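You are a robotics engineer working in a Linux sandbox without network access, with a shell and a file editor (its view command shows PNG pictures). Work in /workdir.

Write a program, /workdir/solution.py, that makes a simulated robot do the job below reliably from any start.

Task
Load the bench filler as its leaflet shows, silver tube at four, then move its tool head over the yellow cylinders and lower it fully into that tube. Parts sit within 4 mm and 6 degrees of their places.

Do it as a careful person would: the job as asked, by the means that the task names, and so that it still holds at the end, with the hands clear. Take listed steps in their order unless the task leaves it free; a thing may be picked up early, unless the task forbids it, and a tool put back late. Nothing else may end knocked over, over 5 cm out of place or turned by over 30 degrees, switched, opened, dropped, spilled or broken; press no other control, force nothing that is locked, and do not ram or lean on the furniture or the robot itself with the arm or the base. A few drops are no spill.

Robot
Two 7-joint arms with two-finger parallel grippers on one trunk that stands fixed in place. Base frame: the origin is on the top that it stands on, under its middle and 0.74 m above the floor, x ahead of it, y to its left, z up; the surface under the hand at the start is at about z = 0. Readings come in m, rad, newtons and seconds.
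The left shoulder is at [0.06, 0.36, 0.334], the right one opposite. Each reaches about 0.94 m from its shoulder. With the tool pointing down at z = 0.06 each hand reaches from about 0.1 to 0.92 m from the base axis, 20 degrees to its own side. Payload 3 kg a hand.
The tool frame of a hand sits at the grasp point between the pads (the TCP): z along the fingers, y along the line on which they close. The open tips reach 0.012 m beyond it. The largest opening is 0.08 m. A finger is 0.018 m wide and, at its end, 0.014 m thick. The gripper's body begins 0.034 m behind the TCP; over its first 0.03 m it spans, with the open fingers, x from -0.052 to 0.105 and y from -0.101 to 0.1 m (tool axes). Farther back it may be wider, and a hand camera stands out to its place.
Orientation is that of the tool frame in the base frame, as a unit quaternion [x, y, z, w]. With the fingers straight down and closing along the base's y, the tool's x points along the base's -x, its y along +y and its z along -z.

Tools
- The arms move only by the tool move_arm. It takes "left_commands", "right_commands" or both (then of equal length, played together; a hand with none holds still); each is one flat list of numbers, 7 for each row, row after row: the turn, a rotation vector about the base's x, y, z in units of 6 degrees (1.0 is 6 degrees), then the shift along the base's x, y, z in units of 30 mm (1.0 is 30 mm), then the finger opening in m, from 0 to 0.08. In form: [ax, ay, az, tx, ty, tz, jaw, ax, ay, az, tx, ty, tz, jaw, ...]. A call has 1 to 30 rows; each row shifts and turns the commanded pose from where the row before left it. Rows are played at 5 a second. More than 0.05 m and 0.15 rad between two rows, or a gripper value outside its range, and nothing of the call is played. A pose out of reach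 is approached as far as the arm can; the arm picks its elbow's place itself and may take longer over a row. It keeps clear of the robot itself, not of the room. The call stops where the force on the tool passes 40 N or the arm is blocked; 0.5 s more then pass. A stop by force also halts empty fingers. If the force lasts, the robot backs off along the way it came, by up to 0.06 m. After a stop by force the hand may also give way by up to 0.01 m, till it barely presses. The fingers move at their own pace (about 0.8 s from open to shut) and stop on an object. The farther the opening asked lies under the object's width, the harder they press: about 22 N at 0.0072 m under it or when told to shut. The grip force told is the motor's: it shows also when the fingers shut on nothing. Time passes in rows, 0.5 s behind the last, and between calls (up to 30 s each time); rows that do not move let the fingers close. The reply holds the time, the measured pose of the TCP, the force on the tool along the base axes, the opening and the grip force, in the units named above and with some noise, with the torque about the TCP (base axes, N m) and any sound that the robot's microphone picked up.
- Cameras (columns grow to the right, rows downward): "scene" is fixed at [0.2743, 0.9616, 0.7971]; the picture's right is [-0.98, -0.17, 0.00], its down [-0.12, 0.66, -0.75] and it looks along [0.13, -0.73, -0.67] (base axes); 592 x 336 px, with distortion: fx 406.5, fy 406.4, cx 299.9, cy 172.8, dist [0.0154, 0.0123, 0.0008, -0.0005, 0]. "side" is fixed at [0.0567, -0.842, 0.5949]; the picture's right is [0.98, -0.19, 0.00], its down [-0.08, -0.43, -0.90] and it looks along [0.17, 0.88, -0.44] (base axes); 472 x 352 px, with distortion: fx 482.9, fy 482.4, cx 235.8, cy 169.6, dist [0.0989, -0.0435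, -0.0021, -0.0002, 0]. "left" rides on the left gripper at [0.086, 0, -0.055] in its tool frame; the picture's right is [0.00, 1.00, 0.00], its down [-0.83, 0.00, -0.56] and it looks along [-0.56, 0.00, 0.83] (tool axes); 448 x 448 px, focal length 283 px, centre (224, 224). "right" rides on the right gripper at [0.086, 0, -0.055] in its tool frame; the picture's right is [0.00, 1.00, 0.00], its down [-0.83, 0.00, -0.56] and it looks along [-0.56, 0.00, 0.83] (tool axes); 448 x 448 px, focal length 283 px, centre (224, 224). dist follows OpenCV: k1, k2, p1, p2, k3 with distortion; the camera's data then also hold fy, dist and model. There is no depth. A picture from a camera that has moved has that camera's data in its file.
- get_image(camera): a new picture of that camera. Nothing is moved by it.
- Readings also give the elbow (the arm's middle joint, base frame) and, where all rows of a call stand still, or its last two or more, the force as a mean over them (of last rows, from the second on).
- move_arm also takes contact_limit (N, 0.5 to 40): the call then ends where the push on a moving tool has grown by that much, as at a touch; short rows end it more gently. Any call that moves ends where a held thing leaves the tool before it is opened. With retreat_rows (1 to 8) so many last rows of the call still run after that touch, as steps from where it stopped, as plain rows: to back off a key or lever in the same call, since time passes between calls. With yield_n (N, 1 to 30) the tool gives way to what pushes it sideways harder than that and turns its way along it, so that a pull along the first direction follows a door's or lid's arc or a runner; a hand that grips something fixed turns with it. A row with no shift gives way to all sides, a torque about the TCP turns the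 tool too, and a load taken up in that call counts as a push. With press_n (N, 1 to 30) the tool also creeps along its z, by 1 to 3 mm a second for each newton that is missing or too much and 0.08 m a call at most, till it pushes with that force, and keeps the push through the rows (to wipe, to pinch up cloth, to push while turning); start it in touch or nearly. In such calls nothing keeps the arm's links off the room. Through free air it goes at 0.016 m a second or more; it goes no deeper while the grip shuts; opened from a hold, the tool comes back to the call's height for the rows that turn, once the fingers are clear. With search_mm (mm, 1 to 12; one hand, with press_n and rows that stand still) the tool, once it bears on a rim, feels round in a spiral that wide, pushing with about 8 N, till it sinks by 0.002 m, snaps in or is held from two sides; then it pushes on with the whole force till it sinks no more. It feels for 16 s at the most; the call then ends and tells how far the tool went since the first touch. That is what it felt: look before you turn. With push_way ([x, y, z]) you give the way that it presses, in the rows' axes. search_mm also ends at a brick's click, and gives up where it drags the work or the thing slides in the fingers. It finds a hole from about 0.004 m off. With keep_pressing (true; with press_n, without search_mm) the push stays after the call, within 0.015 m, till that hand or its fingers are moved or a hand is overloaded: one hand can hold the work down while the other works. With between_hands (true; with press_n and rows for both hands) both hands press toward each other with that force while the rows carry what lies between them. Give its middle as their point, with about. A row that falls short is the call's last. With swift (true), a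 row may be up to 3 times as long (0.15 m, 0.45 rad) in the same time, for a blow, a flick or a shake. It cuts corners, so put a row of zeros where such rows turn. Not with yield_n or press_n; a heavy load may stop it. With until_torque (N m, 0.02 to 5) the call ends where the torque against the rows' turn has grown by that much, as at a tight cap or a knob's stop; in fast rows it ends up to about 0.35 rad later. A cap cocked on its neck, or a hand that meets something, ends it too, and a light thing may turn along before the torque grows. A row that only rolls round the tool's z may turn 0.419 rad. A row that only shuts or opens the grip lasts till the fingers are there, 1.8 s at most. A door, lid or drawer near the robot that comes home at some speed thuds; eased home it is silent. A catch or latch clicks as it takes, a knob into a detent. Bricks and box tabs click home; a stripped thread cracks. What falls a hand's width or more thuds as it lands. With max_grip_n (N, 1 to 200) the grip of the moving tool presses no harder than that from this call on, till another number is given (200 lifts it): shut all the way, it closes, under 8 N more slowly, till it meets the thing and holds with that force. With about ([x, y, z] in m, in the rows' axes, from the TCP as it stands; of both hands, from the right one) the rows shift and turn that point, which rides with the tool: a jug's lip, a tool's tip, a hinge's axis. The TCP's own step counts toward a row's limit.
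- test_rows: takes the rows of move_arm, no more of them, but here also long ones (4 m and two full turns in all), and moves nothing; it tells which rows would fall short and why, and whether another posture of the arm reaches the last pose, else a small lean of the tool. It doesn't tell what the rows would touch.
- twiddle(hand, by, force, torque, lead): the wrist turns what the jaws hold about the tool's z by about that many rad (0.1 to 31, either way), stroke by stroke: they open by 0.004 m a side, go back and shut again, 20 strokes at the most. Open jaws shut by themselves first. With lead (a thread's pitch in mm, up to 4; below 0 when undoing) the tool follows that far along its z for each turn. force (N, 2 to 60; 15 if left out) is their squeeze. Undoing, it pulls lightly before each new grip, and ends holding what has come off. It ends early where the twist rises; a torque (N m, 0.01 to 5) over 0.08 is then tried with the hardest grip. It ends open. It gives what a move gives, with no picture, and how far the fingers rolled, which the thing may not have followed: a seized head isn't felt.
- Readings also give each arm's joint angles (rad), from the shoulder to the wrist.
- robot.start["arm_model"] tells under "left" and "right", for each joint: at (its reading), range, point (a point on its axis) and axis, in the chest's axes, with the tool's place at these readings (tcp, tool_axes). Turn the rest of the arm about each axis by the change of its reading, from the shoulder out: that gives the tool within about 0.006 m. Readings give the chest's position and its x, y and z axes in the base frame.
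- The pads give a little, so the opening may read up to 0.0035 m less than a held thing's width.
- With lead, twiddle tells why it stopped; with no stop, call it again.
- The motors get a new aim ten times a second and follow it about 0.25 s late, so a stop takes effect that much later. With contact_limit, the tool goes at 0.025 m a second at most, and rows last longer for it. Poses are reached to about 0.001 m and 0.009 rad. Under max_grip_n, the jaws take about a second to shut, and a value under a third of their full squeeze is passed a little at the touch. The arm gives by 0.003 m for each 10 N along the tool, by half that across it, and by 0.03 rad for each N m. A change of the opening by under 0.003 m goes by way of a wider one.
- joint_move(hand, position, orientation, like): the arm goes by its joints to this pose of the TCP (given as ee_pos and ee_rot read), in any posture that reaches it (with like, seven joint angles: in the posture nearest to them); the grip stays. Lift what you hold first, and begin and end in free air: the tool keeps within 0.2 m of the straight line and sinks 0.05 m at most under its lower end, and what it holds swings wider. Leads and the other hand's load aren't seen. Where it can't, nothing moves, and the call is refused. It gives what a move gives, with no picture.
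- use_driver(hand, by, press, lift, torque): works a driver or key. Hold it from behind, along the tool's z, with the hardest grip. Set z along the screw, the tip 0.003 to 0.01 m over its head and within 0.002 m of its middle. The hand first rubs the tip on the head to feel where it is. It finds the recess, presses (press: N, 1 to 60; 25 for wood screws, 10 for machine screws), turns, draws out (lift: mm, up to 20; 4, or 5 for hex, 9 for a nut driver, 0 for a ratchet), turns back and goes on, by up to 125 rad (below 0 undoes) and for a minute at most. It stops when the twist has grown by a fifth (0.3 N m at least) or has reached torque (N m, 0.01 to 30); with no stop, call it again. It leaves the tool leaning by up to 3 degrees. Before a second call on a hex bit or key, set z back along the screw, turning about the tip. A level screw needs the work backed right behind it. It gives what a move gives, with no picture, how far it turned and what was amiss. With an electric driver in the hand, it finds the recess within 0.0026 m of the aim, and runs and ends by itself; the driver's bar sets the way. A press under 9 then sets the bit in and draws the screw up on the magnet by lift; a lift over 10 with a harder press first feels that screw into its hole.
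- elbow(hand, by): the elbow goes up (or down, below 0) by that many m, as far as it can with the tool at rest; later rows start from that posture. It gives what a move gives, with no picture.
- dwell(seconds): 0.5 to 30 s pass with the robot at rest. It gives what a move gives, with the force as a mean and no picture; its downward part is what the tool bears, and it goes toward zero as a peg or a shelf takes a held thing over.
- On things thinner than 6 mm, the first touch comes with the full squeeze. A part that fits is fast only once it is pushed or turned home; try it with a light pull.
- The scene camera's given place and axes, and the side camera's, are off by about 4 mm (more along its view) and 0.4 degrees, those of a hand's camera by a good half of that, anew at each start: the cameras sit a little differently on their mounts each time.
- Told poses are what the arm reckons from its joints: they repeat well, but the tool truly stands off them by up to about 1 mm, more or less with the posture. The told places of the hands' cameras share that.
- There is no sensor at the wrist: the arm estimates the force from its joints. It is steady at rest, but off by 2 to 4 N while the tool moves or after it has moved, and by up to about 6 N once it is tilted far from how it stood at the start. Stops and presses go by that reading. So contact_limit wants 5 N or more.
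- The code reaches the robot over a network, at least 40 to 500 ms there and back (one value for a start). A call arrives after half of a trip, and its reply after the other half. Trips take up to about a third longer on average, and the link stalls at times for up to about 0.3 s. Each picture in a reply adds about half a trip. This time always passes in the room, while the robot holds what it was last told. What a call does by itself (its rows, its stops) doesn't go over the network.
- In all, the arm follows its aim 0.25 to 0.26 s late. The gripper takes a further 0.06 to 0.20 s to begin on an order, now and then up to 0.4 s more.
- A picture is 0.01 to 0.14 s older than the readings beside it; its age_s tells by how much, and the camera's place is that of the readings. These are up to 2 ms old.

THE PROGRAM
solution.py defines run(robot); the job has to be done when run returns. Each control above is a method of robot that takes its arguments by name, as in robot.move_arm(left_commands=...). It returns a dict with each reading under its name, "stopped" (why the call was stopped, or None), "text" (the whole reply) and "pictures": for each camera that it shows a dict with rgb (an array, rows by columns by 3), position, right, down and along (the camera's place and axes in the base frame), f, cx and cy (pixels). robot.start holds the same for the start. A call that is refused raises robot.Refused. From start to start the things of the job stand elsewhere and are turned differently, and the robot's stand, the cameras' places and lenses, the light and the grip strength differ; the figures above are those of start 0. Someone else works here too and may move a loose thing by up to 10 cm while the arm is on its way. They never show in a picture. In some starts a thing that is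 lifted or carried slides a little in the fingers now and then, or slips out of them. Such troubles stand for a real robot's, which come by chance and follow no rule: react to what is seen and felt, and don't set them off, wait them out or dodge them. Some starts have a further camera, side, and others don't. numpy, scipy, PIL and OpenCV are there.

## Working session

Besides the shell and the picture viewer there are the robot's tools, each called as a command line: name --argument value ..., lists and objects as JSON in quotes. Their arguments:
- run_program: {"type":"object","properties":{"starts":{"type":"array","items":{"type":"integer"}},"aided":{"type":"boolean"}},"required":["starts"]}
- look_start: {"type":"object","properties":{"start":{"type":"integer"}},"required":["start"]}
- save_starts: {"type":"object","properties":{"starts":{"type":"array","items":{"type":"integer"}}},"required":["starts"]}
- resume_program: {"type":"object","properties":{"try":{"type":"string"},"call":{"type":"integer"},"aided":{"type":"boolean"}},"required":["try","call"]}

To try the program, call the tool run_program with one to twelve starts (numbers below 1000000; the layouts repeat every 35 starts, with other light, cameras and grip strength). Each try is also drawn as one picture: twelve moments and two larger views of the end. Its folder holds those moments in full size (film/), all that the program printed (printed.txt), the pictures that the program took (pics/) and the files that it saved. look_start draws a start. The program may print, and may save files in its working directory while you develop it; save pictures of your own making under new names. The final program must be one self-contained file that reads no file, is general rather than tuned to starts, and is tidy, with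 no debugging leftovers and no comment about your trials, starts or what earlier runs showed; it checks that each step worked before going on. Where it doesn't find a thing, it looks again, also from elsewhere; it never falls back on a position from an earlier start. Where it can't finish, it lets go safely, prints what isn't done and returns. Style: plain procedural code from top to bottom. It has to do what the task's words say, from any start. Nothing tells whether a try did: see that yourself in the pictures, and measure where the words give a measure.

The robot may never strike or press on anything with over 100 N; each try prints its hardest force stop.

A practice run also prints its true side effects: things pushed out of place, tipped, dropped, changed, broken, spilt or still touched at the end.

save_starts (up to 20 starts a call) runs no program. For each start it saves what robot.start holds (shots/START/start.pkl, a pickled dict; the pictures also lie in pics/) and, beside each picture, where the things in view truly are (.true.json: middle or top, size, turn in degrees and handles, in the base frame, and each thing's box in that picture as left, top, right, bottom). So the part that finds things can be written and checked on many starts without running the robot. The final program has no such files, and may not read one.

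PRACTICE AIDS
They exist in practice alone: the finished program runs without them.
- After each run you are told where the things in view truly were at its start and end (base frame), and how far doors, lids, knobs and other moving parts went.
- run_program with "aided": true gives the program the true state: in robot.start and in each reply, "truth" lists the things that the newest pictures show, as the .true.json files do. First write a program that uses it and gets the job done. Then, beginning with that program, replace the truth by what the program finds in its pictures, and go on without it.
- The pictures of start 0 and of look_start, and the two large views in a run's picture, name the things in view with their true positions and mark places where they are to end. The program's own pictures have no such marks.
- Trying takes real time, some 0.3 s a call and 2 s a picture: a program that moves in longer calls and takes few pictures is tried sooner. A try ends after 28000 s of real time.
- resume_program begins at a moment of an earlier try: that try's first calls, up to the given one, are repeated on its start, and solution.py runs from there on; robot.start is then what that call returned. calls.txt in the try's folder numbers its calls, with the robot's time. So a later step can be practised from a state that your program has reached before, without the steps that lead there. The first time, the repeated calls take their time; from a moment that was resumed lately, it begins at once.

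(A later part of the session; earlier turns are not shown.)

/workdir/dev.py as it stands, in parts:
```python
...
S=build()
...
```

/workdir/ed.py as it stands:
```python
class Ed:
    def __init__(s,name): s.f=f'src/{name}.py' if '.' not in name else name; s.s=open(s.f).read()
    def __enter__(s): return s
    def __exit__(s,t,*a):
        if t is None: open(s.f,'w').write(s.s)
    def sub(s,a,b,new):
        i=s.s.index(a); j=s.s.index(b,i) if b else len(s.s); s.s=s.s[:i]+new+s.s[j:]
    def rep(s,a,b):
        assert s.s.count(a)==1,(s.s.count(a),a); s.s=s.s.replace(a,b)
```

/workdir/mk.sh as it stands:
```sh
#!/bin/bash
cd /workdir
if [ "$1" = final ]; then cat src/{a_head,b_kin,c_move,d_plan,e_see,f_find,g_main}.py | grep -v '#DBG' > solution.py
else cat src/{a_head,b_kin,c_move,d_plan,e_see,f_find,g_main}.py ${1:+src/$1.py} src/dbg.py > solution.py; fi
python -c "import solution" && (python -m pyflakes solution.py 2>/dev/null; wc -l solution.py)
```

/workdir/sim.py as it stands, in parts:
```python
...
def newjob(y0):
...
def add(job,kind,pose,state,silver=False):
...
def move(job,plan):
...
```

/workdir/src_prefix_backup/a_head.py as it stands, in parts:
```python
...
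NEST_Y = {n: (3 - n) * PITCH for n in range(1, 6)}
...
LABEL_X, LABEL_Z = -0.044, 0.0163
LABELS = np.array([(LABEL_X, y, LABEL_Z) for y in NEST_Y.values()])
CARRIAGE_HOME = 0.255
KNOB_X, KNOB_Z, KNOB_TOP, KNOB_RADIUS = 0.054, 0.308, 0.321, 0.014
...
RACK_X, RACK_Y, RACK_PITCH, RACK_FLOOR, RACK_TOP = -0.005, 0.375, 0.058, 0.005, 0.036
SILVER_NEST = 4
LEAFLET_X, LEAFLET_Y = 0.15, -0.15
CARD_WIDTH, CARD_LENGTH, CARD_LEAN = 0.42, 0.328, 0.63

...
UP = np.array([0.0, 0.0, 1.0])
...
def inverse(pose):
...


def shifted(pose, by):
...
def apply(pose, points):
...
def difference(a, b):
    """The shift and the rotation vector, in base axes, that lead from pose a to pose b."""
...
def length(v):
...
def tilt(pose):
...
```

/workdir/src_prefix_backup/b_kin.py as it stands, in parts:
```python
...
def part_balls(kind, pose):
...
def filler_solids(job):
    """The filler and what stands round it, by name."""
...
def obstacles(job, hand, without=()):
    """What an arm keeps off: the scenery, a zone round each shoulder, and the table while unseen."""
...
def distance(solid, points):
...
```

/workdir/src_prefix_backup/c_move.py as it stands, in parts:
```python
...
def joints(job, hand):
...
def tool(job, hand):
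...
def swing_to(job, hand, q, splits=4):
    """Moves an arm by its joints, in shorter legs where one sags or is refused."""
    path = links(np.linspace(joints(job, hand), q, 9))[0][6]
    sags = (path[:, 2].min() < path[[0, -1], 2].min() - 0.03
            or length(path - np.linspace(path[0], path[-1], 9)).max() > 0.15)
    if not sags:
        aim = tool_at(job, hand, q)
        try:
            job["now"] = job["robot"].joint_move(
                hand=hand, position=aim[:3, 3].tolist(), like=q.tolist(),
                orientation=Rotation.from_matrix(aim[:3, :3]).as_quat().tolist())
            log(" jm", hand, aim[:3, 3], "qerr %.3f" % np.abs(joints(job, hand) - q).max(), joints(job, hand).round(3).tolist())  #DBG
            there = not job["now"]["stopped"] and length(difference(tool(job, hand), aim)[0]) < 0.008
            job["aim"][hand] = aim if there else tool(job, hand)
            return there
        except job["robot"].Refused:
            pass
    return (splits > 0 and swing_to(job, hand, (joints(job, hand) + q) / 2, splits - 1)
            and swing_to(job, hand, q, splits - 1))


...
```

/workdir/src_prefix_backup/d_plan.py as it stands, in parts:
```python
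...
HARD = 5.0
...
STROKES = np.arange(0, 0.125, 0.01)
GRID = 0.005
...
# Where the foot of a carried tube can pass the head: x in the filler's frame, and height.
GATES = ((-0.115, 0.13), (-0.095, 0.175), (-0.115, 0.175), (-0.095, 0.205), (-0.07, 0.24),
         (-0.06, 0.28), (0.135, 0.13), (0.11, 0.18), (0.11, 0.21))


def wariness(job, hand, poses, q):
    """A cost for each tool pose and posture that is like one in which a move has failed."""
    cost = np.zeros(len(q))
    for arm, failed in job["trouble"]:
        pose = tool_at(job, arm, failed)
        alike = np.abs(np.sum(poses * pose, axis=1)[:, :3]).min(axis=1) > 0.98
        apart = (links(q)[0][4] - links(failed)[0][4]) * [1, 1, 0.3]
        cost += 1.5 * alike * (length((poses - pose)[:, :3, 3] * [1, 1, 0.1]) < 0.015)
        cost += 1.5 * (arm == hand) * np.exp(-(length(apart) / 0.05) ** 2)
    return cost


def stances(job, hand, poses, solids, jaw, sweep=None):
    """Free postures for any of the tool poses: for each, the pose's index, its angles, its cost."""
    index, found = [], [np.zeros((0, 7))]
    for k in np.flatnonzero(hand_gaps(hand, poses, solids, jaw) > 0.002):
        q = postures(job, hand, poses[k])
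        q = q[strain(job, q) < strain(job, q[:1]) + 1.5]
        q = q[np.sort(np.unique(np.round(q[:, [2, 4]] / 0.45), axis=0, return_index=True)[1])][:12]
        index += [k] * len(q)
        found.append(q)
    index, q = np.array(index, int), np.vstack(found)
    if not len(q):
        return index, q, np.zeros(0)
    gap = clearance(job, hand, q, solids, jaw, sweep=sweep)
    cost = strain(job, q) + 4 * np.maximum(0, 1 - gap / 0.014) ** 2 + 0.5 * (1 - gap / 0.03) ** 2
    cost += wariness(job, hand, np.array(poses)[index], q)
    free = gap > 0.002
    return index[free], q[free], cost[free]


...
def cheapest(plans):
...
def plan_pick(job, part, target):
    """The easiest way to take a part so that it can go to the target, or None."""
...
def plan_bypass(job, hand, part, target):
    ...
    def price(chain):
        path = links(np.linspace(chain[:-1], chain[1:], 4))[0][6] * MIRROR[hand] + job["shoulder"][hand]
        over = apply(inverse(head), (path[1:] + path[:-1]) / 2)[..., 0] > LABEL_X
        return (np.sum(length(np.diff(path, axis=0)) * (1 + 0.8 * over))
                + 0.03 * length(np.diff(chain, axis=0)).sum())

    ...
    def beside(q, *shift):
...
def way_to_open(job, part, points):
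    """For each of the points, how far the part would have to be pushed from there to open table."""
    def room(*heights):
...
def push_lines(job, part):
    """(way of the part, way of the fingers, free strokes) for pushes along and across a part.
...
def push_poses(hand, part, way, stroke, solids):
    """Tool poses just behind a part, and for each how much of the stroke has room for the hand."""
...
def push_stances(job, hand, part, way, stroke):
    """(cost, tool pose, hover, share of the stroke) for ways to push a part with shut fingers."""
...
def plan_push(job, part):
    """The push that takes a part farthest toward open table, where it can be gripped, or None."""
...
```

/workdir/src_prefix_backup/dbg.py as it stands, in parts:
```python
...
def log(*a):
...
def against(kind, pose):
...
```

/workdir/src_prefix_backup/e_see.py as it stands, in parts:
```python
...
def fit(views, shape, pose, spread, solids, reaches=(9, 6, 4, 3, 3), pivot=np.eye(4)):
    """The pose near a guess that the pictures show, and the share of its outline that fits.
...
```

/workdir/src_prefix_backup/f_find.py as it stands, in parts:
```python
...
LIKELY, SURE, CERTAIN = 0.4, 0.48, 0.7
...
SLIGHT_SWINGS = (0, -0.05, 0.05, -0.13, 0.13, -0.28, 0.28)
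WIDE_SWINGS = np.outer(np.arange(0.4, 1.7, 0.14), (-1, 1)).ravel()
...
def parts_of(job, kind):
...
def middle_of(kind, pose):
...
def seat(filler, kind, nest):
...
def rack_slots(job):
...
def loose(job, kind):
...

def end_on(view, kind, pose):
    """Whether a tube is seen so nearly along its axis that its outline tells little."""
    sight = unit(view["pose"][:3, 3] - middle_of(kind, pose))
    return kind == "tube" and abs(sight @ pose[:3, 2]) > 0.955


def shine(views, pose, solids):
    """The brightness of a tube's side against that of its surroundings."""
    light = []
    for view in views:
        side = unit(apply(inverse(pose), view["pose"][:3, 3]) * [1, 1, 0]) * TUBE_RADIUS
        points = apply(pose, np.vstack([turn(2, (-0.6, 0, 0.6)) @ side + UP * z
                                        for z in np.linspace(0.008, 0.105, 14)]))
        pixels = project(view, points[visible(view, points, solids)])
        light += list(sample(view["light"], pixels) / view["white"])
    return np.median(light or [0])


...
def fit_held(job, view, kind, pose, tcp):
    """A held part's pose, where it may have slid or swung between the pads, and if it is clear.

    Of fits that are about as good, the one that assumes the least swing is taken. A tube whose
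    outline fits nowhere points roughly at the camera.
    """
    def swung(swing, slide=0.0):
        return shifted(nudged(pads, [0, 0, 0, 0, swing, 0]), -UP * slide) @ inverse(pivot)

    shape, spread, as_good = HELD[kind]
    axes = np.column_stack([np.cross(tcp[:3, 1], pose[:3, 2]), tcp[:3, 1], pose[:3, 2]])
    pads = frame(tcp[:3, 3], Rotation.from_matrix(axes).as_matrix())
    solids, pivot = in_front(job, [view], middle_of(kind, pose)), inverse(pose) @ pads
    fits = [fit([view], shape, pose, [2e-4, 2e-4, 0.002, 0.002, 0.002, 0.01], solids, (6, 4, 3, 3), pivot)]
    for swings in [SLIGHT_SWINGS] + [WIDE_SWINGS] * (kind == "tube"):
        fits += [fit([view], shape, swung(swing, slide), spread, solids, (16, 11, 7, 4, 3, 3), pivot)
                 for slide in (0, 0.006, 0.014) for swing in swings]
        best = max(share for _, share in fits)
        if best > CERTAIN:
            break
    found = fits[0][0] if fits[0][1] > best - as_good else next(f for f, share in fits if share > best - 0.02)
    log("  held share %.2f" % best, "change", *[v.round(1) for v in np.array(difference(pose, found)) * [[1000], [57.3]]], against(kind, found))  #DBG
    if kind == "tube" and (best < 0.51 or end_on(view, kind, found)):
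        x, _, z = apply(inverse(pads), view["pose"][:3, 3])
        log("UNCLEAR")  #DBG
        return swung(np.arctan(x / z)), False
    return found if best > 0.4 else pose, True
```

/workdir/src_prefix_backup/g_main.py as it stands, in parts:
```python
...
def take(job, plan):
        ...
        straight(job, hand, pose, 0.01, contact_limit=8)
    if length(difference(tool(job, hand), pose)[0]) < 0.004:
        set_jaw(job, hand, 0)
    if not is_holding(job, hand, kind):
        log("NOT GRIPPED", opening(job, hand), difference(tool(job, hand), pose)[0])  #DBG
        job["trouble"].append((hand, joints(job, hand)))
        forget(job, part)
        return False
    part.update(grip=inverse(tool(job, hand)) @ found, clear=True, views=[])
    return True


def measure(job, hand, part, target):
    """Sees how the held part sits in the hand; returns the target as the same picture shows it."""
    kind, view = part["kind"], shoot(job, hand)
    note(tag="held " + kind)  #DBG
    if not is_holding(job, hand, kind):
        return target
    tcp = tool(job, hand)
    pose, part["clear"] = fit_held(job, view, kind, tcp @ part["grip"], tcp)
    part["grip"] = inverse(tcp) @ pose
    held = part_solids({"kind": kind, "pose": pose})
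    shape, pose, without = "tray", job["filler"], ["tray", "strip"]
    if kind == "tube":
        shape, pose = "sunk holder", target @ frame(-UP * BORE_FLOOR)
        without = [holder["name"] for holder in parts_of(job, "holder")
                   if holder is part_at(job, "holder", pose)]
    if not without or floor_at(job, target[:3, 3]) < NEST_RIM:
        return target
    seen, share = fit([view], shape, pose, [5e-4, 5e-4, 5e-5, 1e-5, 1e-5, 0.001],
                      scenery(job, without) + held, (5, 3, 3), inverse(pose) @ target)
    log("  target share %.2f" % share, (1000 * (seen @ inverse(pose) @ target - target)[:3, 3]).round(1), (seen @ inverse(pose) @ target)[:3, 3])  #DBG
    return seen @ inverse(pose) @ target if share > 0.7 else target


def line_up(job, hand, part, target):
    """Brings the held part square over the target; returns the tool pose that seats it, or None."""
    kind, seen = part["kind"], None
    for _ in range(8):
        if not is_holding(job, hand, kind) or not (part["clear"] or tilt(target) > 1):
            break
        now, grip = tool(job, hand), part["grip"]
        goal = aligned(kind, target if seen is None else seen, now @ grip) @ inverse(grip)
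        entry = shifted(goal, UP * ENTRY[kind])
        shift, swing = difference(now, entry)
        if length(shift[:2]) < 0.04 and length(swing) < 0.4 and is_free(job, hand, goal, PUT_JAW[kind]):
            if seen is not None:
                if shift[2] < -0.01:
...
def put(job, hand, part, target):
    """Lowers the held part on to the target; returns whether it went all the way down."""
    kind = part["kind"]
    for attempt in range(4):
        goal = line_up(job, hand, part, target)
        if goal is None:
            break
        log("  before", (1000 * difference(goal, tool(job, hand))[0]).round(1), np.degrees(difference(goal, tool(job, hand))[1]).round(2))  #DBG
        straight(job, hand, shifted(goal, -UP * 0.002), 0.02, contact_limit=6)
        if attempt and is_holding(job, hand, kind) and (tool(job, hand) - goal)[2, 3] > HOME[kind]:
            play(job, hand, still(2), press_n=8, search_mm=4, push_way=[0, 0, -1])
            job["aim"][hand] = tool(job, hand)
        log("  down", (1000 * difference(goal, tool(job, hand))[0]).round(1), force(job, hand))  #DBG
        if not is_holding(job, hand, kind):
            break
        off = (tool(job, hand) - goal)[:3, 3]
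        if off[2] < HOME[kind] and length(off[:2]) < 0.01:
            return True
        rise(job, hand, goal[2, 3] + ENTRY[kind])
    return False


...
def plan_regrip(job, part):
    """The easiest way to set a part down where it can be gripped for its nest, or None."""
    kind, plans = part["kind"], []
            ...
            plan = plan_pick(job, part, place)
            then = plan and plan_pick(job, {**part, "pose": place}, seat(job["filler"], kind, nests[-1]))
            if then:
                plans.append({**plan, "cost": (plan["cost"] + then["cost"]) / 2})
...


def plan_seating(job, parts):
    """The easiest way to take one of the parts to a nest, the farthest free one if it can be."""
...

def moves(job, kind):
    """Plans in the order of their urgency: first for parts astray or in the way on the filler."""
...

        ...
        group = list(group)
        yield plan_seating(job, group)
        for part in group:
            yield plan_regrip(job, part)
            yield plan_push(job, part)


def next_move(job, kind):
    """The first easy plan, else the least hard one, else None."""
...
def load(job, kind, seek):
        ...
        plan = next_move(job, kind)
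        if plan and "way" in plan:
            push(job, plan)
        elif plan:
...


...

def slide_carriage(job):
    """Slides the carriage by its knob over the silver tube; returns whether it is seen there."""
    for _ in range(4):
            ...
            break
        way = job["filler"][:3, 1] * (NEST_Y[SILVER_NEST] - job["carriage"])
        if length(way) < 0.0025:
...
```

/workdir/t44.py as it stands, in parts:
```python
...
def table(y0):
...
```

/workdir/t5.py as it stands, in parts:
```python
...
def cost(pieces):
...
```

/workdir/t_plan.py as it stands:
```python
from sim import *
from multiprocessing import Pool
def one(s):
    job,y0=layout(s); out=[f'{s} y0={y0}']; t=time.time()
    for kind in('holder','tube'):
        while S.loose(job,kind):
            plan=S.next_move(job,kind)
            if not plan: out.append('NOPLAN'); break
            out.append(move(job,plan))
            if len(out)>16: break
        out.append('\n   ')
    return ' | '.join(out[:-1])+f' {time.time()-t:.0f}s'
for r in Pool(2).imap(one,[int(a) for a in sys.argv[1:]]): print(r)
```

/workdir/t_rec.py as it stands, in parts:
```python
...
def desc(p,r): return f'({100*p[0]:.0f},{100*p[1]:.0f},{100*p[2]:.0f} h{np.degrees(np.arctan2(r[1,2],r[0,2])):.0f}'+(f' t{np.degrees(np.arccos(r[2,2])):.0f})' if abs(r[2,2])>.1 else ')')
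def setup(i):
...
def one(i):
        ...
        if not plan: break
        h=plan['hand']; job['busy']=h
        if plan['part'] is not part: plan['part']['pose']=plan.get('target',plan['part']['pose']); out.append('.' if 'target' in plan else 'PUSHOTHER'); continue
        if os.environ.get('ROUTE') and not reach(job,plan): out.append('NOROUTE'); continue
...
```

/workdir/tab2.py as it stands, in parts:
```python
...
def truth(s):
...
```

View /workdir/v/a.png

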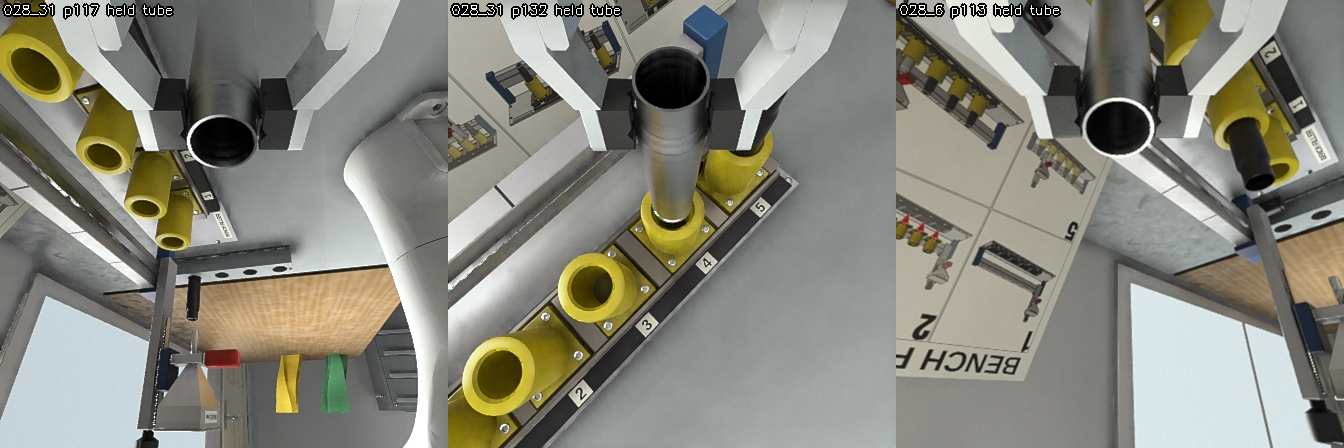

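```bash
cd /workdir && cat > p9.py <<'EOF'
from ed import Ed
with Ed('a_head') as e:
    e.rep("0.42, 0.328, 0.63","0.42, 0.3, 0.51")
    e.rep("CARRIAGE_HOME = 0.255","CARRIAGE_HOME, CARRIAGE_ASIDE = 0.255, 0.038")
with Ed('d_plan') as e:
    e.sub("GATES = (","\n\n\ndef wariness","""GATES = ((-0.115, 0.13), (-0.095, 0.175), (-0.115, 0.175), (-0.095, 0.205), (-0.07, 0.24),
         (-0.06, 0.28))""")
    e.rep("""    cost += wariness(job, hand, np.array(poses)[index], q)
    free = gap > 0.002
    return index[free], q[free], cost[free]""","""    wary = wariness(job, hand, np.array(poses)[index], q)
    free = (gap > 0.002) & (wary < HARD)
    return index[free], q[free], (cost + wary)[free]""")
    e.rep("(1 + 0.8 * over)","(1 + 2 * over)")
with Ed('f_find') as e:
    e.sub("def end_on(","def shine(","")
    e.sub('''    """A held part's pose, where it may''',"    def swung(",'''    """A held part's pose, where it may have slid or swung between the pads.

    Of fits that are about as good, the one that assumes the least swing is taken.
    """
''')
    e.sub("    for swings in [SLIGHT_SWINGS]",None,'''    for swings, handicap in [(SLIGHT_SWINGS, 0)] + [(WIDE_SWINGS, 0.05)] * (kind == "tube"):
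        for slide, swing in itertools.product((0, 0.006, 0.014), swings):
            found, share = fit([view], shape, swung(swing, slide), spread, solids, (16, 11, 7, 4, 3, 3), pivot)
            fits.append((found, share - handicap))
        best = max(share for _, share in fits)
        if best > CERTAIN:
            break
    found = fits[0][0] if fits[0][1] > best - as_good else next(f for f, share in fits if share > best - 0.02)
    log("  held share %.2f" % best, "change", *[v.round(1) for v in np.array(difference(pose, found)) * [[1000], [57.3]]], against(kind, found))  #DBG
    return found if best > 0.35 else pose


''')
with Ed('g_main') as e:
    e.rep("@ found, clear=True, views=[])","@ found, views=[])")
    e.rep('pose, part["clear"] = fit_held','pose = fit_held')
    e.rep(''' or not (part["clear"] or tilt(target) > 1):''',':')
    e.rep('''        log("  before",''','''        goal = shifted(goal, UP * 0.005 * (tilt(target) > 1))
        log("  before",''')
    e.rep('''            then = plan and plan_pick(job, {**part, "pose": place}, seat(job["filler"], kind, nests[-1]))
''','''            then = plan and plan_pick({**job, "carriage": CARRIAGE_HOME}, {**part, "pose": place},
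                                      seat(job["filler"], kind, nests[-1]))
''')
    e.rep('''def moves(job, kind):''','''def plan_slide(job, place, planner, *subject):
    """A slide of the carriage to a place, if its way is free and the planner then has a plan."""
    if abs(job["carriage"] - place) < 0.01:
        return None
    swept = [filler_solids({**job, "carriage": y})[name] for y in np.linspace(job["carriage"], place, 12)
             for name in ("slide", "column", "nozzle")]
    for body in (part_balls(part["kind"], part["pose"]) for part in job["parts"]):
        if any(np.any(distance(solid, body[:, :3]) < body[:, 3]) for solid in swept):
            return None
    plan = planner({**job, "carriage": place}, *subject)
    return plan and {"carriage": place, "cost": plan["cost"] + 0.5}


def moves(job, kind):''')
    e.rep('''        yield plan_seating(job, group)
        for part in group:
            yield plan_regrip(job, part)
            yield plan_push(job, part)
''','''        yield plan_slide(job, CARRIAGE_HOME, plan_seating, group)
        yield plan_seating(job, group)
        for part in group:
            yield plan_regrip(job, part)
            yield plan_slide(job, CARRIAGE_ASIDE, plan_regrip, part)
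            yield plan_push(job, part)
            yield plan_slide(job, CARRIAGE_ASIDE, plan_push, part)
''')
    e.rep('''        if plan and "way" in plan:
''','''        if plan and "carriage" in plan:
            slide_carriage(job, plan["carriage"])
        elif plan and "way" in plan:
''')
    e.rep('''def slide_carriage(job):
    """Slides the carriage by its knob over the silver tube; returns whether it is seen there."""''','''def slide_carriage(job, place=NEST_Y[SILVER_NEST]):
    """Slides the carriage by its knob to a place on the rail; returns whether it is seen there."""''')
    e.rep('''(NEST_Y[SILVER_NEST] - job["carriage"])''','''(place - job["carriage"])''')
with Ed('c_move') as e:
    e.rep('''        except job["robot"].Refused:
''','''        except job["robot"].Refused:
            log(" refused", hand, joints(job, hand).round(2).tolist(), q.round(2).tolist())  #DBG
''')
with Ed('t_rec.py') as e:
    e.rep("        h=plan['hand']; job['busy']=h\n","        if 'carriage' in plan: job['carriage']=plan['carriage']; out.append(f\"C{100*plan['carriage']:.0f}\"); continue\n        h=plan['hand']; job['busy']=h\n")
EOF
python p9.py && tail -c 200 src/f_find.py && ./mk.sh && (time OMP_NUM_THREADS=1 ROUTE=1 timeout 560 python t_rec.py 1000:1040)
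```

```text
.02)
    log("  held share %.2f" % best, "change", *[v.round(1) for v in np.array(difference(pose, found)) * [[1000], [57.3]]], against(kind, found))  #DBG
    return found if best > 0.35 else pose


2258 solution.py
ok 1000 H y45 (-1,33,1 h-9) Pl[10,0](8,32,1 h-11) Pl[2,1](10,33,1 h-9) Pl[3,0](12,33,1 h-9) Sl2 Nl2 13s
ok 1001 B y55 (-16,20,1 h-149) Ll4 Nl3 10s
ok 1002 B y45 (-15,17,1 h-177) Pl[0,-2](-15,15,1 h-178) Pl[0,-2](-15,13,1 h-178) Pr[0,-12](-14,2,1 h-178) Lr3 Nr2 27s
ok 1003 T y45 (4,-3,11 h-29 t76) Nl3 1s
ok 1004 B y45 (-17,16,1 h-153) C4 Ll4 C26 Nl2 9s
ok 1005 B y45 (-12,12,1 h-119) NOROUTE NOROUTE NOROUTE Pl[-3,-2](-14,10,1 h-118) Pl[-6,-11](-19,-0,1 h-118) Nl5 46s
XX 1006 B y45 (-22,17,1 h-79) . . . . 38s
ok 1007 B y45 (-18,21,1 h-168) NOROUTE NOROUTE Pl[0,-2](-18,19,1 h-168) Pl[0,-7](-17,13,1 h-168) Pl[0,-6](-16,8,1 h-169) Lr5 Nr3 53s
ok 1008 E y45 (-8,27,1 h-95) C4 Pl[-7,0](-15,28,1 h-97) Ll5 C26 Nr2 16s
ok 1009 T y45 (0,37,5 h-177) Pl[12,0](7,33,3 h-168 t105) Pl[12,0](8,32,1 h-172) Pl[3,-1](10,32,1 h-173) Pl[4,1](13,33,1 h-173) Ll4 Nr2 18s
ok 1010 B y45 (-32,-3,1 h126) Lr4 Nr3 7s
XX 1011 C y45 (3,27,2 h-67) . . . . 19s
ok 1012 E y45 (-11,-8,2 h-179 t98) Nl2 0s
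ok 1013 ok y40 (-12,7,1 h-160) Sl2 Nl0 6s
ok 1014 B y45 (-25,-3,1 h126) Lr4 Nr3 5s
ok 1015 B y45 (-13,27,1 h-83) Ll5 Nl2 15s
ok 1016 B y45 (-14,21,1 h157) Pl[-0,-5](-16,18,1 h157) Pl[-0,-3](-17,15,1 h157) Pl[-0,-5](-18,11,1 h156) Pr[-0,-12](-23,2,1 h155) Ll4 Nr3 46s
ok 1017 T y50 (4,-2,11 h-25 t75) Nl3 0s
ok 1018 ok y55 (-12,-6,1 h174) Ll3 Nl2 4s
ok 1019 ok y45 (-12,-2,1 h161) Nr3 1s
ok 1020 ok y55 (-14,22,1 h174) Ll4 Nl3 13s
XX 1021 C y45 (3,30,2 h-49) . . 15s
ok 1022 B y45 (-13,11,1 h139) Ll4 Nl2 7s
ok 1023 B y45 (-19,0,1 h144) Ll4 Nr2 16s
ok 1024 B y45 (-15,9,1 h152) Pr[-6,-11](-21,-1,1 h151) Lr3 Nr3 8s
XX 1025 C y40 (2,28,2 h-90) Pl[3,-0](5,28,2 h-91) . 12s
XX 1026 H y45 (2,26,2 h-86) Pl[3,0](5,27,2 h-86) . 12s
ok 1027 H y45 (-3,28,2 h-88) C4 Ll4 C26 Nl2 9s
ok 1028 E y40 (-9,21,1 h-83) Pl[1,-5](-8,16,1 h-82) Pl[0,-6](-8,10,1 h-83) Pl[0,-12](-7,-1,1 h-86) Pr[-3,-5](-9,-5,1 h-81) Pr[-6,-1](-14,-6,1 h-81) Sl2 Nr2 28s
ok 1029 B y40 (-13,25,1 h-108) C4 Ll3 C26 Nl2 13s
ok 1030 B y45 (-13,15,1 h-179) Pl[0,-12](-13,3,1 h180) Lr4 Nl3 20s
ok 1031 ok y55 (-4,44,3 h98 t112) Sl2 Nl2 3s
ok 1032 T y50 (-3,13,7 h121 t134) C4 Ll5 C26 Nr2 20s
ok 1033 ok y40 (-22,-9,1 h138) Ll3 Nl3 3s
ok 1034 T y35 (4,12,11 h-30 t76) Nr4 1s
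ok 1035 T y45 (4,12,11 h-29 t76) Nr3 1s
ok 1036 T y45 (-1,-17,13 h-117 t18) Nl0 2s
ok 1037 B y45 (-16,18,1 h-138) C4 Ll4 C26 Nr3 12s
ok 1038 B y45 (-18,31,1 h-158) Ll4 Nl3 7s
ok 1039 ok y50 (-11,-3,2 h177) Nl4 1s
35 40
real	4m27.893s
user	8m39.045s
sys	0m3.420s
```

```bash
cd /workdir && cat > p9.py <<'EOF'
from ed import Ed
with Ed('d_plan') as e:
    e.rep('''    is_open = ((room(0.06, 0.21) > 0.12) & (room(0.003) > 0.06) & (cells[..., 0] > 0.15)
               & (along < RACK_Y))
''','''    overhead = room(0.06, 0.21)
    is_open = (overhead > 0.12) & (room(0.003) > 0.06) & (cells[..., 0] > 0.15) & (along < RACK_Y)
''')
    e.rep('''    for place in job["dead ends"]:
''','''    toll += 5 * GRID * (distance(filler_solids(job)["rail"], cells + UP * 0.06) < 0.02)
    for place in job["dead ends"]:
''')
    e.rep('''    overhead = room(0.06, 0.21)
    is_open = (overhead > 0.12) & (room(0.003) > 0.06) & (cells[..., 0] > 0.15) & (along < RACK_Y)
''','''    is_open = ((room(0.06, 0.21) > 0.12) & (room(0.003) > 0.06) & (cells[..., 0] > 0.15)
               & (along < RACK_Y))
''')
with Ed('g_main') as e:
    e.rep('''            yield plan_push(job, part)
            yield plan_slide(job, CARRIAGE_ASIDE, plan_push, part)
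''','''            yield cheapest([plan_push(job, part), plan_slide(job, CARRIAGE_ASIDE, plan_push, part)])
''')
    e.rep('plan["cost"] + 0.5}','plan["cost"] + 0.8}')
    e.rep('hard or filter(None, [plan_push(job, part) for part in loose(job, kind)]))','hard or [plan_push(job, part) for part in loose(job, kind)])')
with Ed('d_plan') as e:
    e.rep('return min(plans, key','return min(filter(None, plans), key')
EOF
python p9.py && (time OMP_NUM_THREADS=1 ROUTE=1 timeout 560 python t_rec.py 1011,1021,1025,1026,1000,1009)
```

```text
XX 1011 C y45 (3,27,2 h-67) . . . . 11s
XX 1021 C y45 (3,30,2 h-49) . . 12s
ok 1025 C y40 (2,28,2 h-90) . Pl[-4,0](-2,28,2 h-89) Pl[-12,-0](-18,27,1 h-89) Pl[4,-6](-15,22,1 h-93) C4 Pl[-1,-12](-15,10,1 h-93) C26 Nl4 27s
XX 1026 H y45 (2,26,2 h-86) Pl[2,0](4,27,2 h-86) . 9s
ok 1000 H y45 (-1,33,1 h-9) C4 Pl[12,0](10,32,1 h-11) Pl[2,-0](11,32,1 h-12) Nl2 11s
ok 1009 T y45 (0,37,5 h-177) Pl[12,0](7,33,3 h-168 t105) Pl[12,0](8,32,1 h-172) C4 Pl[4,0](11,33,1 h-170) Pl[2,0](13,33,1 h-170) Ll4 C26 Nr2 28s
3 6
real	1m0.791s
user	1m36.798s
sys	0m0.409s
```

```bash
cd /workdir && cat > t61.py <<'EOF'
from t_rec import *
for i in map(int,sys.argv[1].split(',')):
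  for car in (0.255,0.038):
    job,part,y0,p,r=setup(i); job['carriage']=car; print(i,car,desc(p,r),[q.get('slot') for q in S.parts_of(job,'tube')], S.plan_slide(job,0.038,lambda j:{'cost':0}))
    lines=S.push_lines(job,part)
    shifts=np.reshape([S.STROKES[:,None]*(w+s)/2 for w,s,_ in lines],(-1,len(S.STROKES),3)); far=S.way_to_open(job,part,S.middle_of('tube',part['pose'])+shifts)
    for (w,s,c),f in zip(lines,far):
        g=(f[0]-f)[:c]
        if g.max()<=0: print('   ',w[:2].round(1),s[:2].round(1),c,'no gain'); continue
        st=S.STROKES[:c,None]*s; poses,free=S.push_poses('left',part,w,st,S.obstacles(job,'left',[part['name']]))
        print('   ',w[:2].round(1),s[:2].round(1),c,'far %.2f gain %.3f'%(f[0],g.max()),len(poses),free.max() if len(free) else 0,[(round(o[0],1),o[3]) for o in S.push_stances(job,'left',part,w,st)][:3])
EOF
python t61.py 1011,1021,1026
```

```text
1011 0.255 (3,27,2 h-67) [1, 3, 4, 0, None] {'carriage': 0.038, 'cost': 0.8}
    [ 0.4 -0.9] [ 0.4 -0.9] 13 no gain
    [ 0.4 -0.9] [-0.1 -1. ] 8 no gain
    [ 0.4 -0.9] [ 0.8 -0.6] 8 no gain
    [-0.9 -0.4] [-0.9 -0.4] 5 no gain
    [-1.  0.] [-1.  0.] 13 no gain
1011 0.038 (3,27,2 h-67) [1, 3, 4, 0, None] None
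    [ 0.4 -0.9] [ 0.4 -0.9] 13 no gain
    [ 0.4 -0.9] [-0.1 -1. ] 8 no gain
    [ 0.4 -0.9] [ 0.8 -0.6] 8 no gain
    [-0.9 -0.4] [-0.9 -0.4] 5 no gain
    [-1.  0.] [-1.  0.] 13 no gain
1021 0.255 (3,30,2 h-49) [None, None, 4, 0, None] {'carriage': 0.038, 'cost': 0.8}
    [ 0.7 -0.8] [ 0.7 -0.8] 13 far 0.22 gain 0.049 0 0 []
    [ 0.7 -0.8] [ 0.2 -1. ] 8 no gain
    [ 0.7 -0.8] [ 0.9 -0.3] 8 far 0.22 gain 0.003 0 0 []
    [-0.8 -0.7] [-0.8 -0.7] 8 no gain
1021 0.038 (3,30,2 h-49) [None, None, 4, 0, None] None
    [ 0.7 -0.8] [ 0.7 -0.8] 13 far 0.22 gain 0.049 0 0 []
    [ 0.7 -0.8] [ 0.2 -1. ] 8 no gain
    [ 0.7 -0.8] [ 0.9 -0.3] 8 far 0.22 gain 0.003 0 0 []
    [-0.8 -0.7] [-0.8 -0.7] 8 no gain
1026 0.255 (2,26,2 h-86) [None, None, None, 0, None] {'carriage': 0.038, 'cost': 0.8}
    [1.  0.1] [1.  0.1] 4 far 0.24 gain 0.021 9 4 [(np.float64(5.0), 3), (np.float64(5.1), 4)]
    [-1.  -0.1] [-1.  -0.1] 13 no gain
    [1. 0.] [1. 0.] 4 far 0.24 gain 0.020 14 4 [(np.float64(5.1), 4)]
    [-1.  0.] [-1.  0.] 13 no gain
1026 0.038 (2,26,2 h-86) [None, None, None, 0, None] None
    [1.  0.1] [1.  0.1] 4 far 0.24 gain 0.021 29 4 [(np.float64(2.0), 4)]
    [-1.  -0.1] [-1.  -0.1] 13 no gain
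    [1. 0.] [1. 0.] 4 far 0.24 gain 0.020 32 4 [(np.float64(2.0), 4)]
    [-1.  0.] [-1.  0.] 13 no gain
```

```bash
cd /workdir && cat > p9.py <<'EOF'
from ed import Ed
with Ed('d_plan') as e:
    e.rep('''def plan_push(job, part):
    """The push that takes a part farthest toward open table, where it can be gripped, or None."""
''','''def grip_ease(job, part, shift):
    """From 0 to 1, how easily a part could be gripped after a shift, with the head out of the way."""
    moved = {**part, "pose": shifted(part["pose"], shift)}
    along = apply(inverse(job["filler"]), middle_of(part["kind"], moved["pose"]))[1]
    place = max(CARRIAGE_HOME, CARRIAGE_ASIDE, key=lambda y: abs(y - along))
    plan = plan_pick({**job, "carriage": place}, moved, moved["pose"])
    return np.clip(1.5 - plan["cost"] / HARD, 0, 1) if plan else 0.0


def plan_push(job, part):
    """The push that best frees a part for a grip, or takes it toward open table, or None."""
''')
    e.rep('''    for gain, (way, slanted, _) in sorted(zip(gains, lines)''','''    for gain, (way, slanted, count) in zip(gains, lines):
        for k in range(4, count * np.allclose(way, slanted), 4):
            gain[k] += 0.15 * grip_ease(job, part, STROKES[k] * way)
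    for gain, (way, slanted, _) in sorted(zip(gains, lines)''')
EOF
python p9.py && (OMP_NUM_THREADS=1 ROUTE=1 timeout 1500 python t_rec.py 1011,1021,1025,1026,1000,1009,1002,1005,1006,1007,1016,1028,1024,1030)
```

```text
ok 1011 C y45 (3,27,2 h-67) . . C4 Pl[-8,0](-4,26,2 h-55) Ll4 C26 Nr3 30s
XX 1021 C y45 (3,30,2 h-49) . . 17s
ok 1025 C y40 (2,28,2 h-90) . Pl[-8,0](-6,28,2 h-89) C4 Nl4 16s
ok 1026 H y45 (2,26,2 h-86) C4 Pl[-8,0](-18,25,1 h-85) Pl[1,-6](-18,19,1 h-85) Pl[4,-6](-15,14,1 h-91) Pl[-0,-12](-15,2,1 h-92) C26 Nl2 29s
ok 1000 H y45 (-1,33,1 h-9) C4 Pl[12,0](10,32,1 h-11) Pl[2,-0](11,32,1 h-12) Nl2 16s
ok 1009 T y45 (0,37,5 h-177) Pl[12,0](7,33,3 h-168 t105) Pl[12,0](8,32,1 h-172) C4 Pl[4,0](11,33,1 h-170) Pl[2,0](13,33,1 h-170) Ll4 C26 Nr2 55s
ok 1002 B y45 (-15,17,1 h-177) C4 Pl[1,-12](-15,7,1 h166) Pl[-0,-12](-17,-4,1 h167) Sl2 C26 Nl1 29s
ok 1005 B y45 (-12,12,1 h-119) NOROUTE C4 Pl[0,-7](-13,6,1 h-125) Pl[-1,-7](-15,2,1 h-126) C26 Nl4 36s
XX 1006 B y45 (-22,17,1 h-79) . . . . 77s
ok 1007 B y45 (-18,21,1 h-168) C4 Pl[2,-9](-17,13,1 h-169) Pl[0,-7](-16,7,1 h-170) Pr[2,-12](-13,-4,1 h-166) C26 Nr1 36s
ok 1016 B y45 (-14,21,1 h157) C4 Pl[-0,-11](-18,12,1 h157) Ll5 C26 Nr3 18s
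ok 1028 E y40 (-9,21,1 h-83) C4 Pl[0,-11](-8,11,1 h-82) Pl[0,-9](-8,2,1 h-82) NOROUTE Pl[0,-8](-8,-5,1 h-84) Pr[-3,-6](-9,-10,1 h-79) Pl[-8,-1](-16,-12,1 h-80) C26 Nl4 71s
ok 1024 B y45 (-15,9,1 h152) Pr[-6,-11](-21,-1,1 h151) Lr3 Nr3 11s
ok 1030 B y45 (-13,15,1 h-179) Pl[0,-12](-13,3,1 h180) Lr4 Nl3 24s
12 14
```

```bash
cd /workdir && cat > p9.py <<'EOF'
from ed import Ed
with Ed('g_main') as e:
    e.rep("def plan_slide(job, place, planner, *subject):","def plan_slide(job, place, cost, planner, subject):")
    e.rep('planner({**job, "carriage": place}, *subject)','planner({**job, "carriage": place}, subject)')
    e.rep('plan["cost"] + 0.8}','plan["cost"] + cost}')
    e.rep("CARRIAGE_HOME, plan_seating","CARRIAGE_HOME, 0.5, plan_seating")
    e.rep("CARRIAGE_ASIDE, plan_regrip","CARRIAGE_ASIDE, 0.5, plan_regrip")
    e.rep("CARRIAGE_ASIDE, plan_push","CARRIAGE_ASIDE, 3, plan_push")
EOF
python p9.py && ./mk.sh exp8 && (OMP_NUM_THREADS=1 timeout 500 python t_plan.py 0 1 2 3 5 7 2>&1 | cut -c1-420); cat st.py
```

```text
2295 solution.py
0 y0=0.4 | r1.4(77,-30) 0s GEN n2 z7 L35 | r1.4(143,-20) 0s GEN n2 z7 L39 | r1.1(122,-20) 0s GEN n2 z8 L37 | l2.4(-96,10) 0s GEN n1 z7 L33 | l0.8(-163,0) 0s GEN n1 z7 L26 | 
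    | l2.5(45,-20) 3s n4 z21 L71 | l2.0(45,-20) 4s n5 z24 L68 | l1.2(-45,0) 1s n3 z24 L55 | l1.4(135,-30) 3s n5 z21 L56 | l1.7(-150,20) 11s n4 z33 L69 38s
1 y0=0.45 | r1.5(79,-20) 0s GEN n1 z7 L32 | r1.2(159,-20) 0s GEN n2 z7 L36 | r1.3(110,-20) 0s GEN n1 z7 L33 | r1.6(49,-30) 0s GEN n2 z8 L35 | r0.8(-44,0) 0s GEN n2 z7 L26 | 
    | l2.1(45,-20) 4s n5 z21 L73 | l1.4(135,-30) 3s n4 z21 L63 | l1.4(120,-30) 3s n5 z21 L58 | l1.2(120,-20) 3s n3 z21 L54 | l1.8(-150,20) 15s n4 z34 L71 43s
2 y0=0.45 | r1.6(77,-20) 0s GEN n1 z7 L42 | r2.2(-117,-10) 0s GEN n3 z15 L56 | r1.2(-152,-10) 0s GEN n2 z8 L32 | r1.4(19,-20) 0s GEN n1 z7 L29 | r1.0(-6,0) 0s GEN n2 z9 L28 | 
    | l2.1(45,-20) 4s n5 z21 L73 | l1.4(135,-30) 3s n4 z21 L63 | l1.4(120,-30) 3s n5 z21 L58 | l1.2(120,-20) 4s n3 z21 L54 | l1.8(-150,20) 16s n4 z34 L71 44s
3 y0=0.55 | l3.5(126,-20) 0s GEN n3 z7 L55 | l2.2(-168,-20) 0s GEN n2 z10 L46 | l2.0(174,-20) 0s GEN n2 z6 L48 | l1.6(-146,-10) 0s GEN n2 z7 L32 | r3.0(113,30) 0s GEN n2 z9 L31 | 
    | l1.1(-30,0) 4s n3 z18 L61 | l1.1(150,-20) 6s n5 z18 L61 | l1.1(135,-30) 5s n5 z21 L59 | l1.1(120,-20) 6s n4 z18 L53 | l2.0(-15,-30) 9s n4 z25 L59 53s
5 y0=0.45 | r1.7(86,-20) 0s GEN n2 z7 L44 | r1.3(110,-20) 0s GEN n2 z7 L49 | r1.6(113,-30) 0s GEN n1 z7 L36 | r1.6(63,-10) 0s GEN n2 z7 L34 | l1.5(139,-10) 0s GEN n1 z7 L29 | 
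    | l1.5(45,-20) 4s n5 z21 L73 | l1.4(135,-30) 3s n4 z21 L63 | l1.4(120,-30) 3s n5 z21 L58 | l1.2(120,-20) 3s n3 z21 L54 | l1.8(-150,20) 15s n4 z34 L71 46s
7 y0=0.45 | r1.7(44,-20) 0s GEN n2 z8 L42 | r1.7(116,-10) 0s GEN n2 z7 L46 | r1.8(-17,-20) 0s GEN n1 z7 L32 | r1.6(42,-30) 0s GEN n2 z11 L34 | r0.7(6,0) 0s GEN n2 z7 L27 | 
    | l2.1(45,-20) 4s n5 z21 L73 | l1.4(135,-30) 3s n4 z21 L63 | l1.4(120,-30) 3s n5 z21 L58 | l1.2(120,-20) 3s n3 z21 L54 | l1.8(-150,20) 15s n4 z34 L71 44s
import sys,glob,re
tot={}
for d in sorted(glob.glob('runs/'+sys.argv[1])):
    try: L=open(d+'/log.txt').read().split('\n')
    except: continue
    c={'holder':[0,0],'tube':[0,0]}
    for l in L:
        m=re.match(r'\[(\d+) (\d+) p-?\d+\] +(\w+) (\w+)',l)
        if not m: continue
        if m[3]=='CARRY': c[m[4]][0]+=1
        if m[3]=='LOST': c[m[4]][1]+=1
    try: p=open(d+'/printed.txt').read()[:20].strip()
    except: p=''
    print(d[5:],c['holder'],c['tube'],p.replace('\n',' '))
```

```bash
cd /workdir && cat > t62.py <<'EOF'
# paths of the five tubes
from sim import *
from multiprocessing import Pool
def one(y0):
    job=newjob(y0); F=job['filler']; out=[]
    for n in range(5): add(job,'holder',S.seat(F,'holder',n+1),'seated')
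    for i,g in enumerate(S.rack_slots(job)): add(job,'tube',g,'seated',i==1)
    for k in range(5):
        plan=S.next_move(job,'tube'); txt=move(job,plan); p=S.apply(S.inverse(F),job['path'])
        out.append(f'{y0} '+txt+' '+' '.join('(%.0f,%.0f,%.0f)'%tuple(100*v) for v in [*p[::8],p[-1]]))
    return '\n'.join(out)
if __name__=='__main__':
    for r in Pool(2).imap(one,[float(a) for a in sys.argv[1:]]): print(r)
EOF
OMP_NUM_THREADS=1 python t62.py .45 .55 .4 .35; python - <<'EOF'
import sys; sys.path.insert(0,'/workdir')
import os; os.chdir('/workdir')
from tab2 import truth
import collections
print(collections.Counter(round([t for t in truth(s) if 'silver' in t['name']][0]['centre'][0]-.355,2) for s in range(35) if [t for t in truth(s) if 'silver' in t['name']]))
EOF
```

```text
0.45 l2.1(45,-20) 4s n5 z21 L73 (-12,38,9) (-12,38,18) (-9,25,20) (-9,18,20) (-10,-11,14) (0,-15,11)
0.45 l1.4(135,-30) 3s n4 z21 L63 (-6,38,9) (-10,31,21) (-10,19,20) (-10,-4,14) (-0,-8,11)
0.45 l1.4(120,-30) 3s n5 z21 L58 (-0,38,9) (-0,38,13) (-10,31,21) (-10,19,20) (-10,4,14) (-0,0,11)
0.45 l1.2(120,-20) 3s n3 z21 L54 (5,37,9) (-9,31,17) (-9,18,17) (-0,8,11)
0.45 l1.8(-150,20) 15s n4 z34 L71 (11,37,9) (11,37,28) (-6,26,28) (-6,18,28) (0,15,11)
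0.55 l1.1(-30,0) 4s n3 z18 L61 (-12,38,9) (-10,26,17) (-10,18,17) (-0,-15,11)
0.55 l1.1(150,-20) 5s n5 z18 L61 (-6,38,9) (-6,38,13) (-12,31,18) (-12,18,17) (-10,-4,14) (-0,-8,11)
0.55 l1.1(135,-30) 4s n5 z21 L59 (-0,37,9) (-0,37,13) (-9,32,20) (-10,18,20) (-10,4,14) (0,-0,11)
0.55 l1.1(120,-20) 6s n4 z18 L53 (5,37,9) (-12,31,18) (-12,18,18) (-10,12,14) (0,8,11)
0.55 l2.0(-15,-30) 9s n4 z25 L59 (11,37,9) (11,37,18) (-7,31,24) (-7,18,24) (-0,15,11)
0.4 l1.9(-45,0) 1s n5 z24 L76 (-1,38,9) (-1,38,13) (-7,31,24) (-7,18,24) (-10,-11,14) (-0,-15,11)
0.4 l1.4(60,-20) 3s n4 z21 L62 (-6,38,9) (-9,31,20) (-10,18,20) (-10,-4,14) (0,-8,11)
0.4 l1.1(60,-30) 3s n4 z21 L54 (-12,37,9) (-10,31,21) (-10,19,20) (-10,4,14) (-0,0,11)
0.4 l1.4(135,-30) 2s n5 z21 L56 (5,38,9) (5,38,13) (-10,31,21) (-10,19,20) (-10,12,14) (0,8,11)
0.4 l1.7(-150,20) 11s n4 z33 L69 (11,37,9) (11,38,28) (-6,26,28) (-6,19,28) (0,15,11)
0.35 l2.0(45,-10) 2s n4 z24 L76 (-1,38,9) (-7,31,24) (-7,18,24) (-10,-11,14) (-0,-15,11)
0.35 l1.2(60,-30) 3s n4 z24 L66 (-6,38,9) (-7,31,24) (-7,18,24) (-10,-4,14) (-0,-8,11)
0.35 l2.1(45,-30) 2s n4 z21 L55 (-12,38,9) (-9,26,20) (-9,18,20) (-10,4,14) (-0,0,11)
0.35 l1.4(120,-30) 5s n5 z26 L66 (5,37,9) (5,37,23) (-7,31,24) (-7,18,24) (-10,12,14) (0,8,11)
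0.35 l1.5(-150,20) 8s n4 z31 L73 (11,37,9) (11,38,28) (-7,32,24) (-7,19,24) (0,15,11)
Counter({-0.06: 35})
```

```bash
cd /workdir && cat > p9.py <<'EOF'
from ed import Ed
with Ed('d_plan') as e:
    e.rep('''    lifts = [[start]] + [[start, beside(start, 0, 0, up)] for up in (0.04, 0.09, 0.14, 0.19)]
''','''    forward = min(0, -0.07 - (inverse(head) @ tool(job, hand))[0, 3])
    lifts = [[start]] + [[start, beside(start, *shift)] for shift in (
        (0, 0, 0.04), (0, 0, 0.09), (0, 0, 0.14), (0, 0, 0.19), (forward, 0, 0.04), (forward, 0.03, 0.1))]
''')
    e.rep('''        over = apply(inverse(head), (path[1:] + path[:-1]) / 2)[..., 0] > LABEL_X
        return (np.sum(length(np.diff(path, axis=0)) * (1 + 2 * over))''','''        x, _, z = np.moveaxis(apply(inverse(head), (path[1:] + path[:-1]) / 2), -1, 0)
        return (np.sum(length(np.diff(path, axis=0)) * (1 + 2 * (x > LABEL_X)) * z / 0.25)''')
    e.rep("The way over the filler counts more than that over the bare table in front of it.","A way that is high, or over the filler, counts more than a low one over the bare table.")
EOF
python p9.py && OMP_NUM_THREADS=1 python t62.py .45 .55 .4 .35 .5
```

```text
0.45 l2.1(45,-20) 5s n5 z18 L72 (-12,38,9) (-12,38,18) (-12,26,17) (-11,18,17) (-10,-11,14) (0,-15,11)
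0.45 l1.4(135,-30) 4s n4 z21 L63 (-6,38,9) (-10,31,21) (-10,19,20) (-10,-4,14) (0,-8,11)
0.45 l1.4(120,-30) 4s n5 z21 L58 (-0,38,9) (-7,38,13) (-10,31,21) (-10,19,20) (-10,4,14) (-0,0,11)
0.45 l1.2(120,-20) 4s n4 z19 L58 (5,37,9) (-7,40,19) (-11,25,17) (-11,18,17) (0,8,11)
0.45 l1.8(-150,20) 11s n4 z28 L65 (11,37,9) (-7,40,19) (-6,26,28) (-6,18,28) (0,15,11)
0.55 l1.1(-30,0) 8s n3 z18 L61 (-12,38,9) (-10,26,17) (-10,18,17) (-0,-15,11)
0.55 l1.1(150,-20) 7s n5 z18 L61 (-6,38,9) (-7,38,13) (-12,31,18) (-12,18,17) (-10,-4,14) (-0,-8,11)
0.55 l1.1(135,-30) 6s n5 z21 L59 (-0,37,9) (-7,37,13) (-9,32,20) (-10,18,20) (-10,4,14) (0,-0,11)
0.55 l1.1(120,-20) 7s n5 z19 L59 (5,37,9) (-7,40,19) (-12,26,18) (-12,18,17) (-10,12,14) (-0,8,11)
0.55 l2.0(-15,-30) 13s n4 z25 L59 (11,37,9) (11,37,18) (-7,31,24) (-7,18,24) (-0,15,11)
0.4 l1.9(-45,0) 2s n5 z21 L79 (-1,38,9) (-7,41,19) (-9,31,20) (-10,18,20) (-10,-11,14) (-0,-15,11)
0.4 l1.4(60,-20) 4s n4 z21 L62 (-6,38,9) (-9,31,20) (-10,18,20) (-10,-4,14) (0,-8,11)
0.4 l1.1(60,-30) 4s n5 z18 L55 (-12,37,9) (-12,38,18) (-12,26,18) (-11,18,17) (-10,4,14) (-0,0,11)
0.4 l1.4(135,-30) 3s n5 z19 L60 (5,38,9) (-7,41,19) (-12,26,18) (-11,18,17) (-10,12,14) (0,8,11)
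0.4 l1.7(-150,20) 7s n4 z24 L60 (11,37,9) (-7,40,19) (-7,26,24) (-7,19,24) (0,15,11)
0.35 l2.0(45,-10) 3s n5 z19 L77 (-1,38,9) (-1,38,18) (-9,31,17) (-10,18,17) (-10,-11,14) (-0,-15,11)
0.35 l1.2(60,-30) 4s n5 z19 L64 (-6,38,9) (-6,38,18) (-12,26,18) (-11,18,17) (-10,-4,14) (-0,-8,11)
0.35 l2.1(45,-30) 3s n4 z21 L55 (-12,38,9) (-9,26,20) (-9,18,20) (-10,4,14) (-0,0,11)
0.35 l1.4(120,-30) 3s n4 z20 L60 (5,37,9) (-7,40,19) (-12,26,18) (-10,12,14) (0,8,11)
0.35 l1.5(-150,20) 5s n4 z24 L60 (11,37,9) (-7,40,19) (-7,25,24) (-7,19,24) (0,15,11)
0.5 l1.5(45,-10) 8s n5 z18 L72 (-12,38,9) (-12,38,18) (-9,26,17) (-10,19,17) (-10,-11,14) (0,-15,11)
0.5 l0.9(-45,0) 7s n3 z21 L58 (-6,38,9) (-9,31,21) (-10,18,20) (-0,-8,11)
0.5 l1.2(135,-30) 4s n5 z21 L58 (-0,38,9) (-7,37,13) (-9,31,21) (-9,18,20) (-10,4,14) (0,-0,11)
0.5 l1.1(120,-20) 5s n5 z19 L59 (5,37,9) (-7,40,19) (-12,25,17) (-12,19,17) (-10,12,14) (-0,8,11)
0.5 l2.0(0,-30) 10s n4 z25 L59 (11,37,9) (11,37,18) (-7,31,24) (-7,18,24) (-0,15,11)
```

```bash
cd /workdir && ./mk.sh exp8
```

```text
2297 solution.py
```

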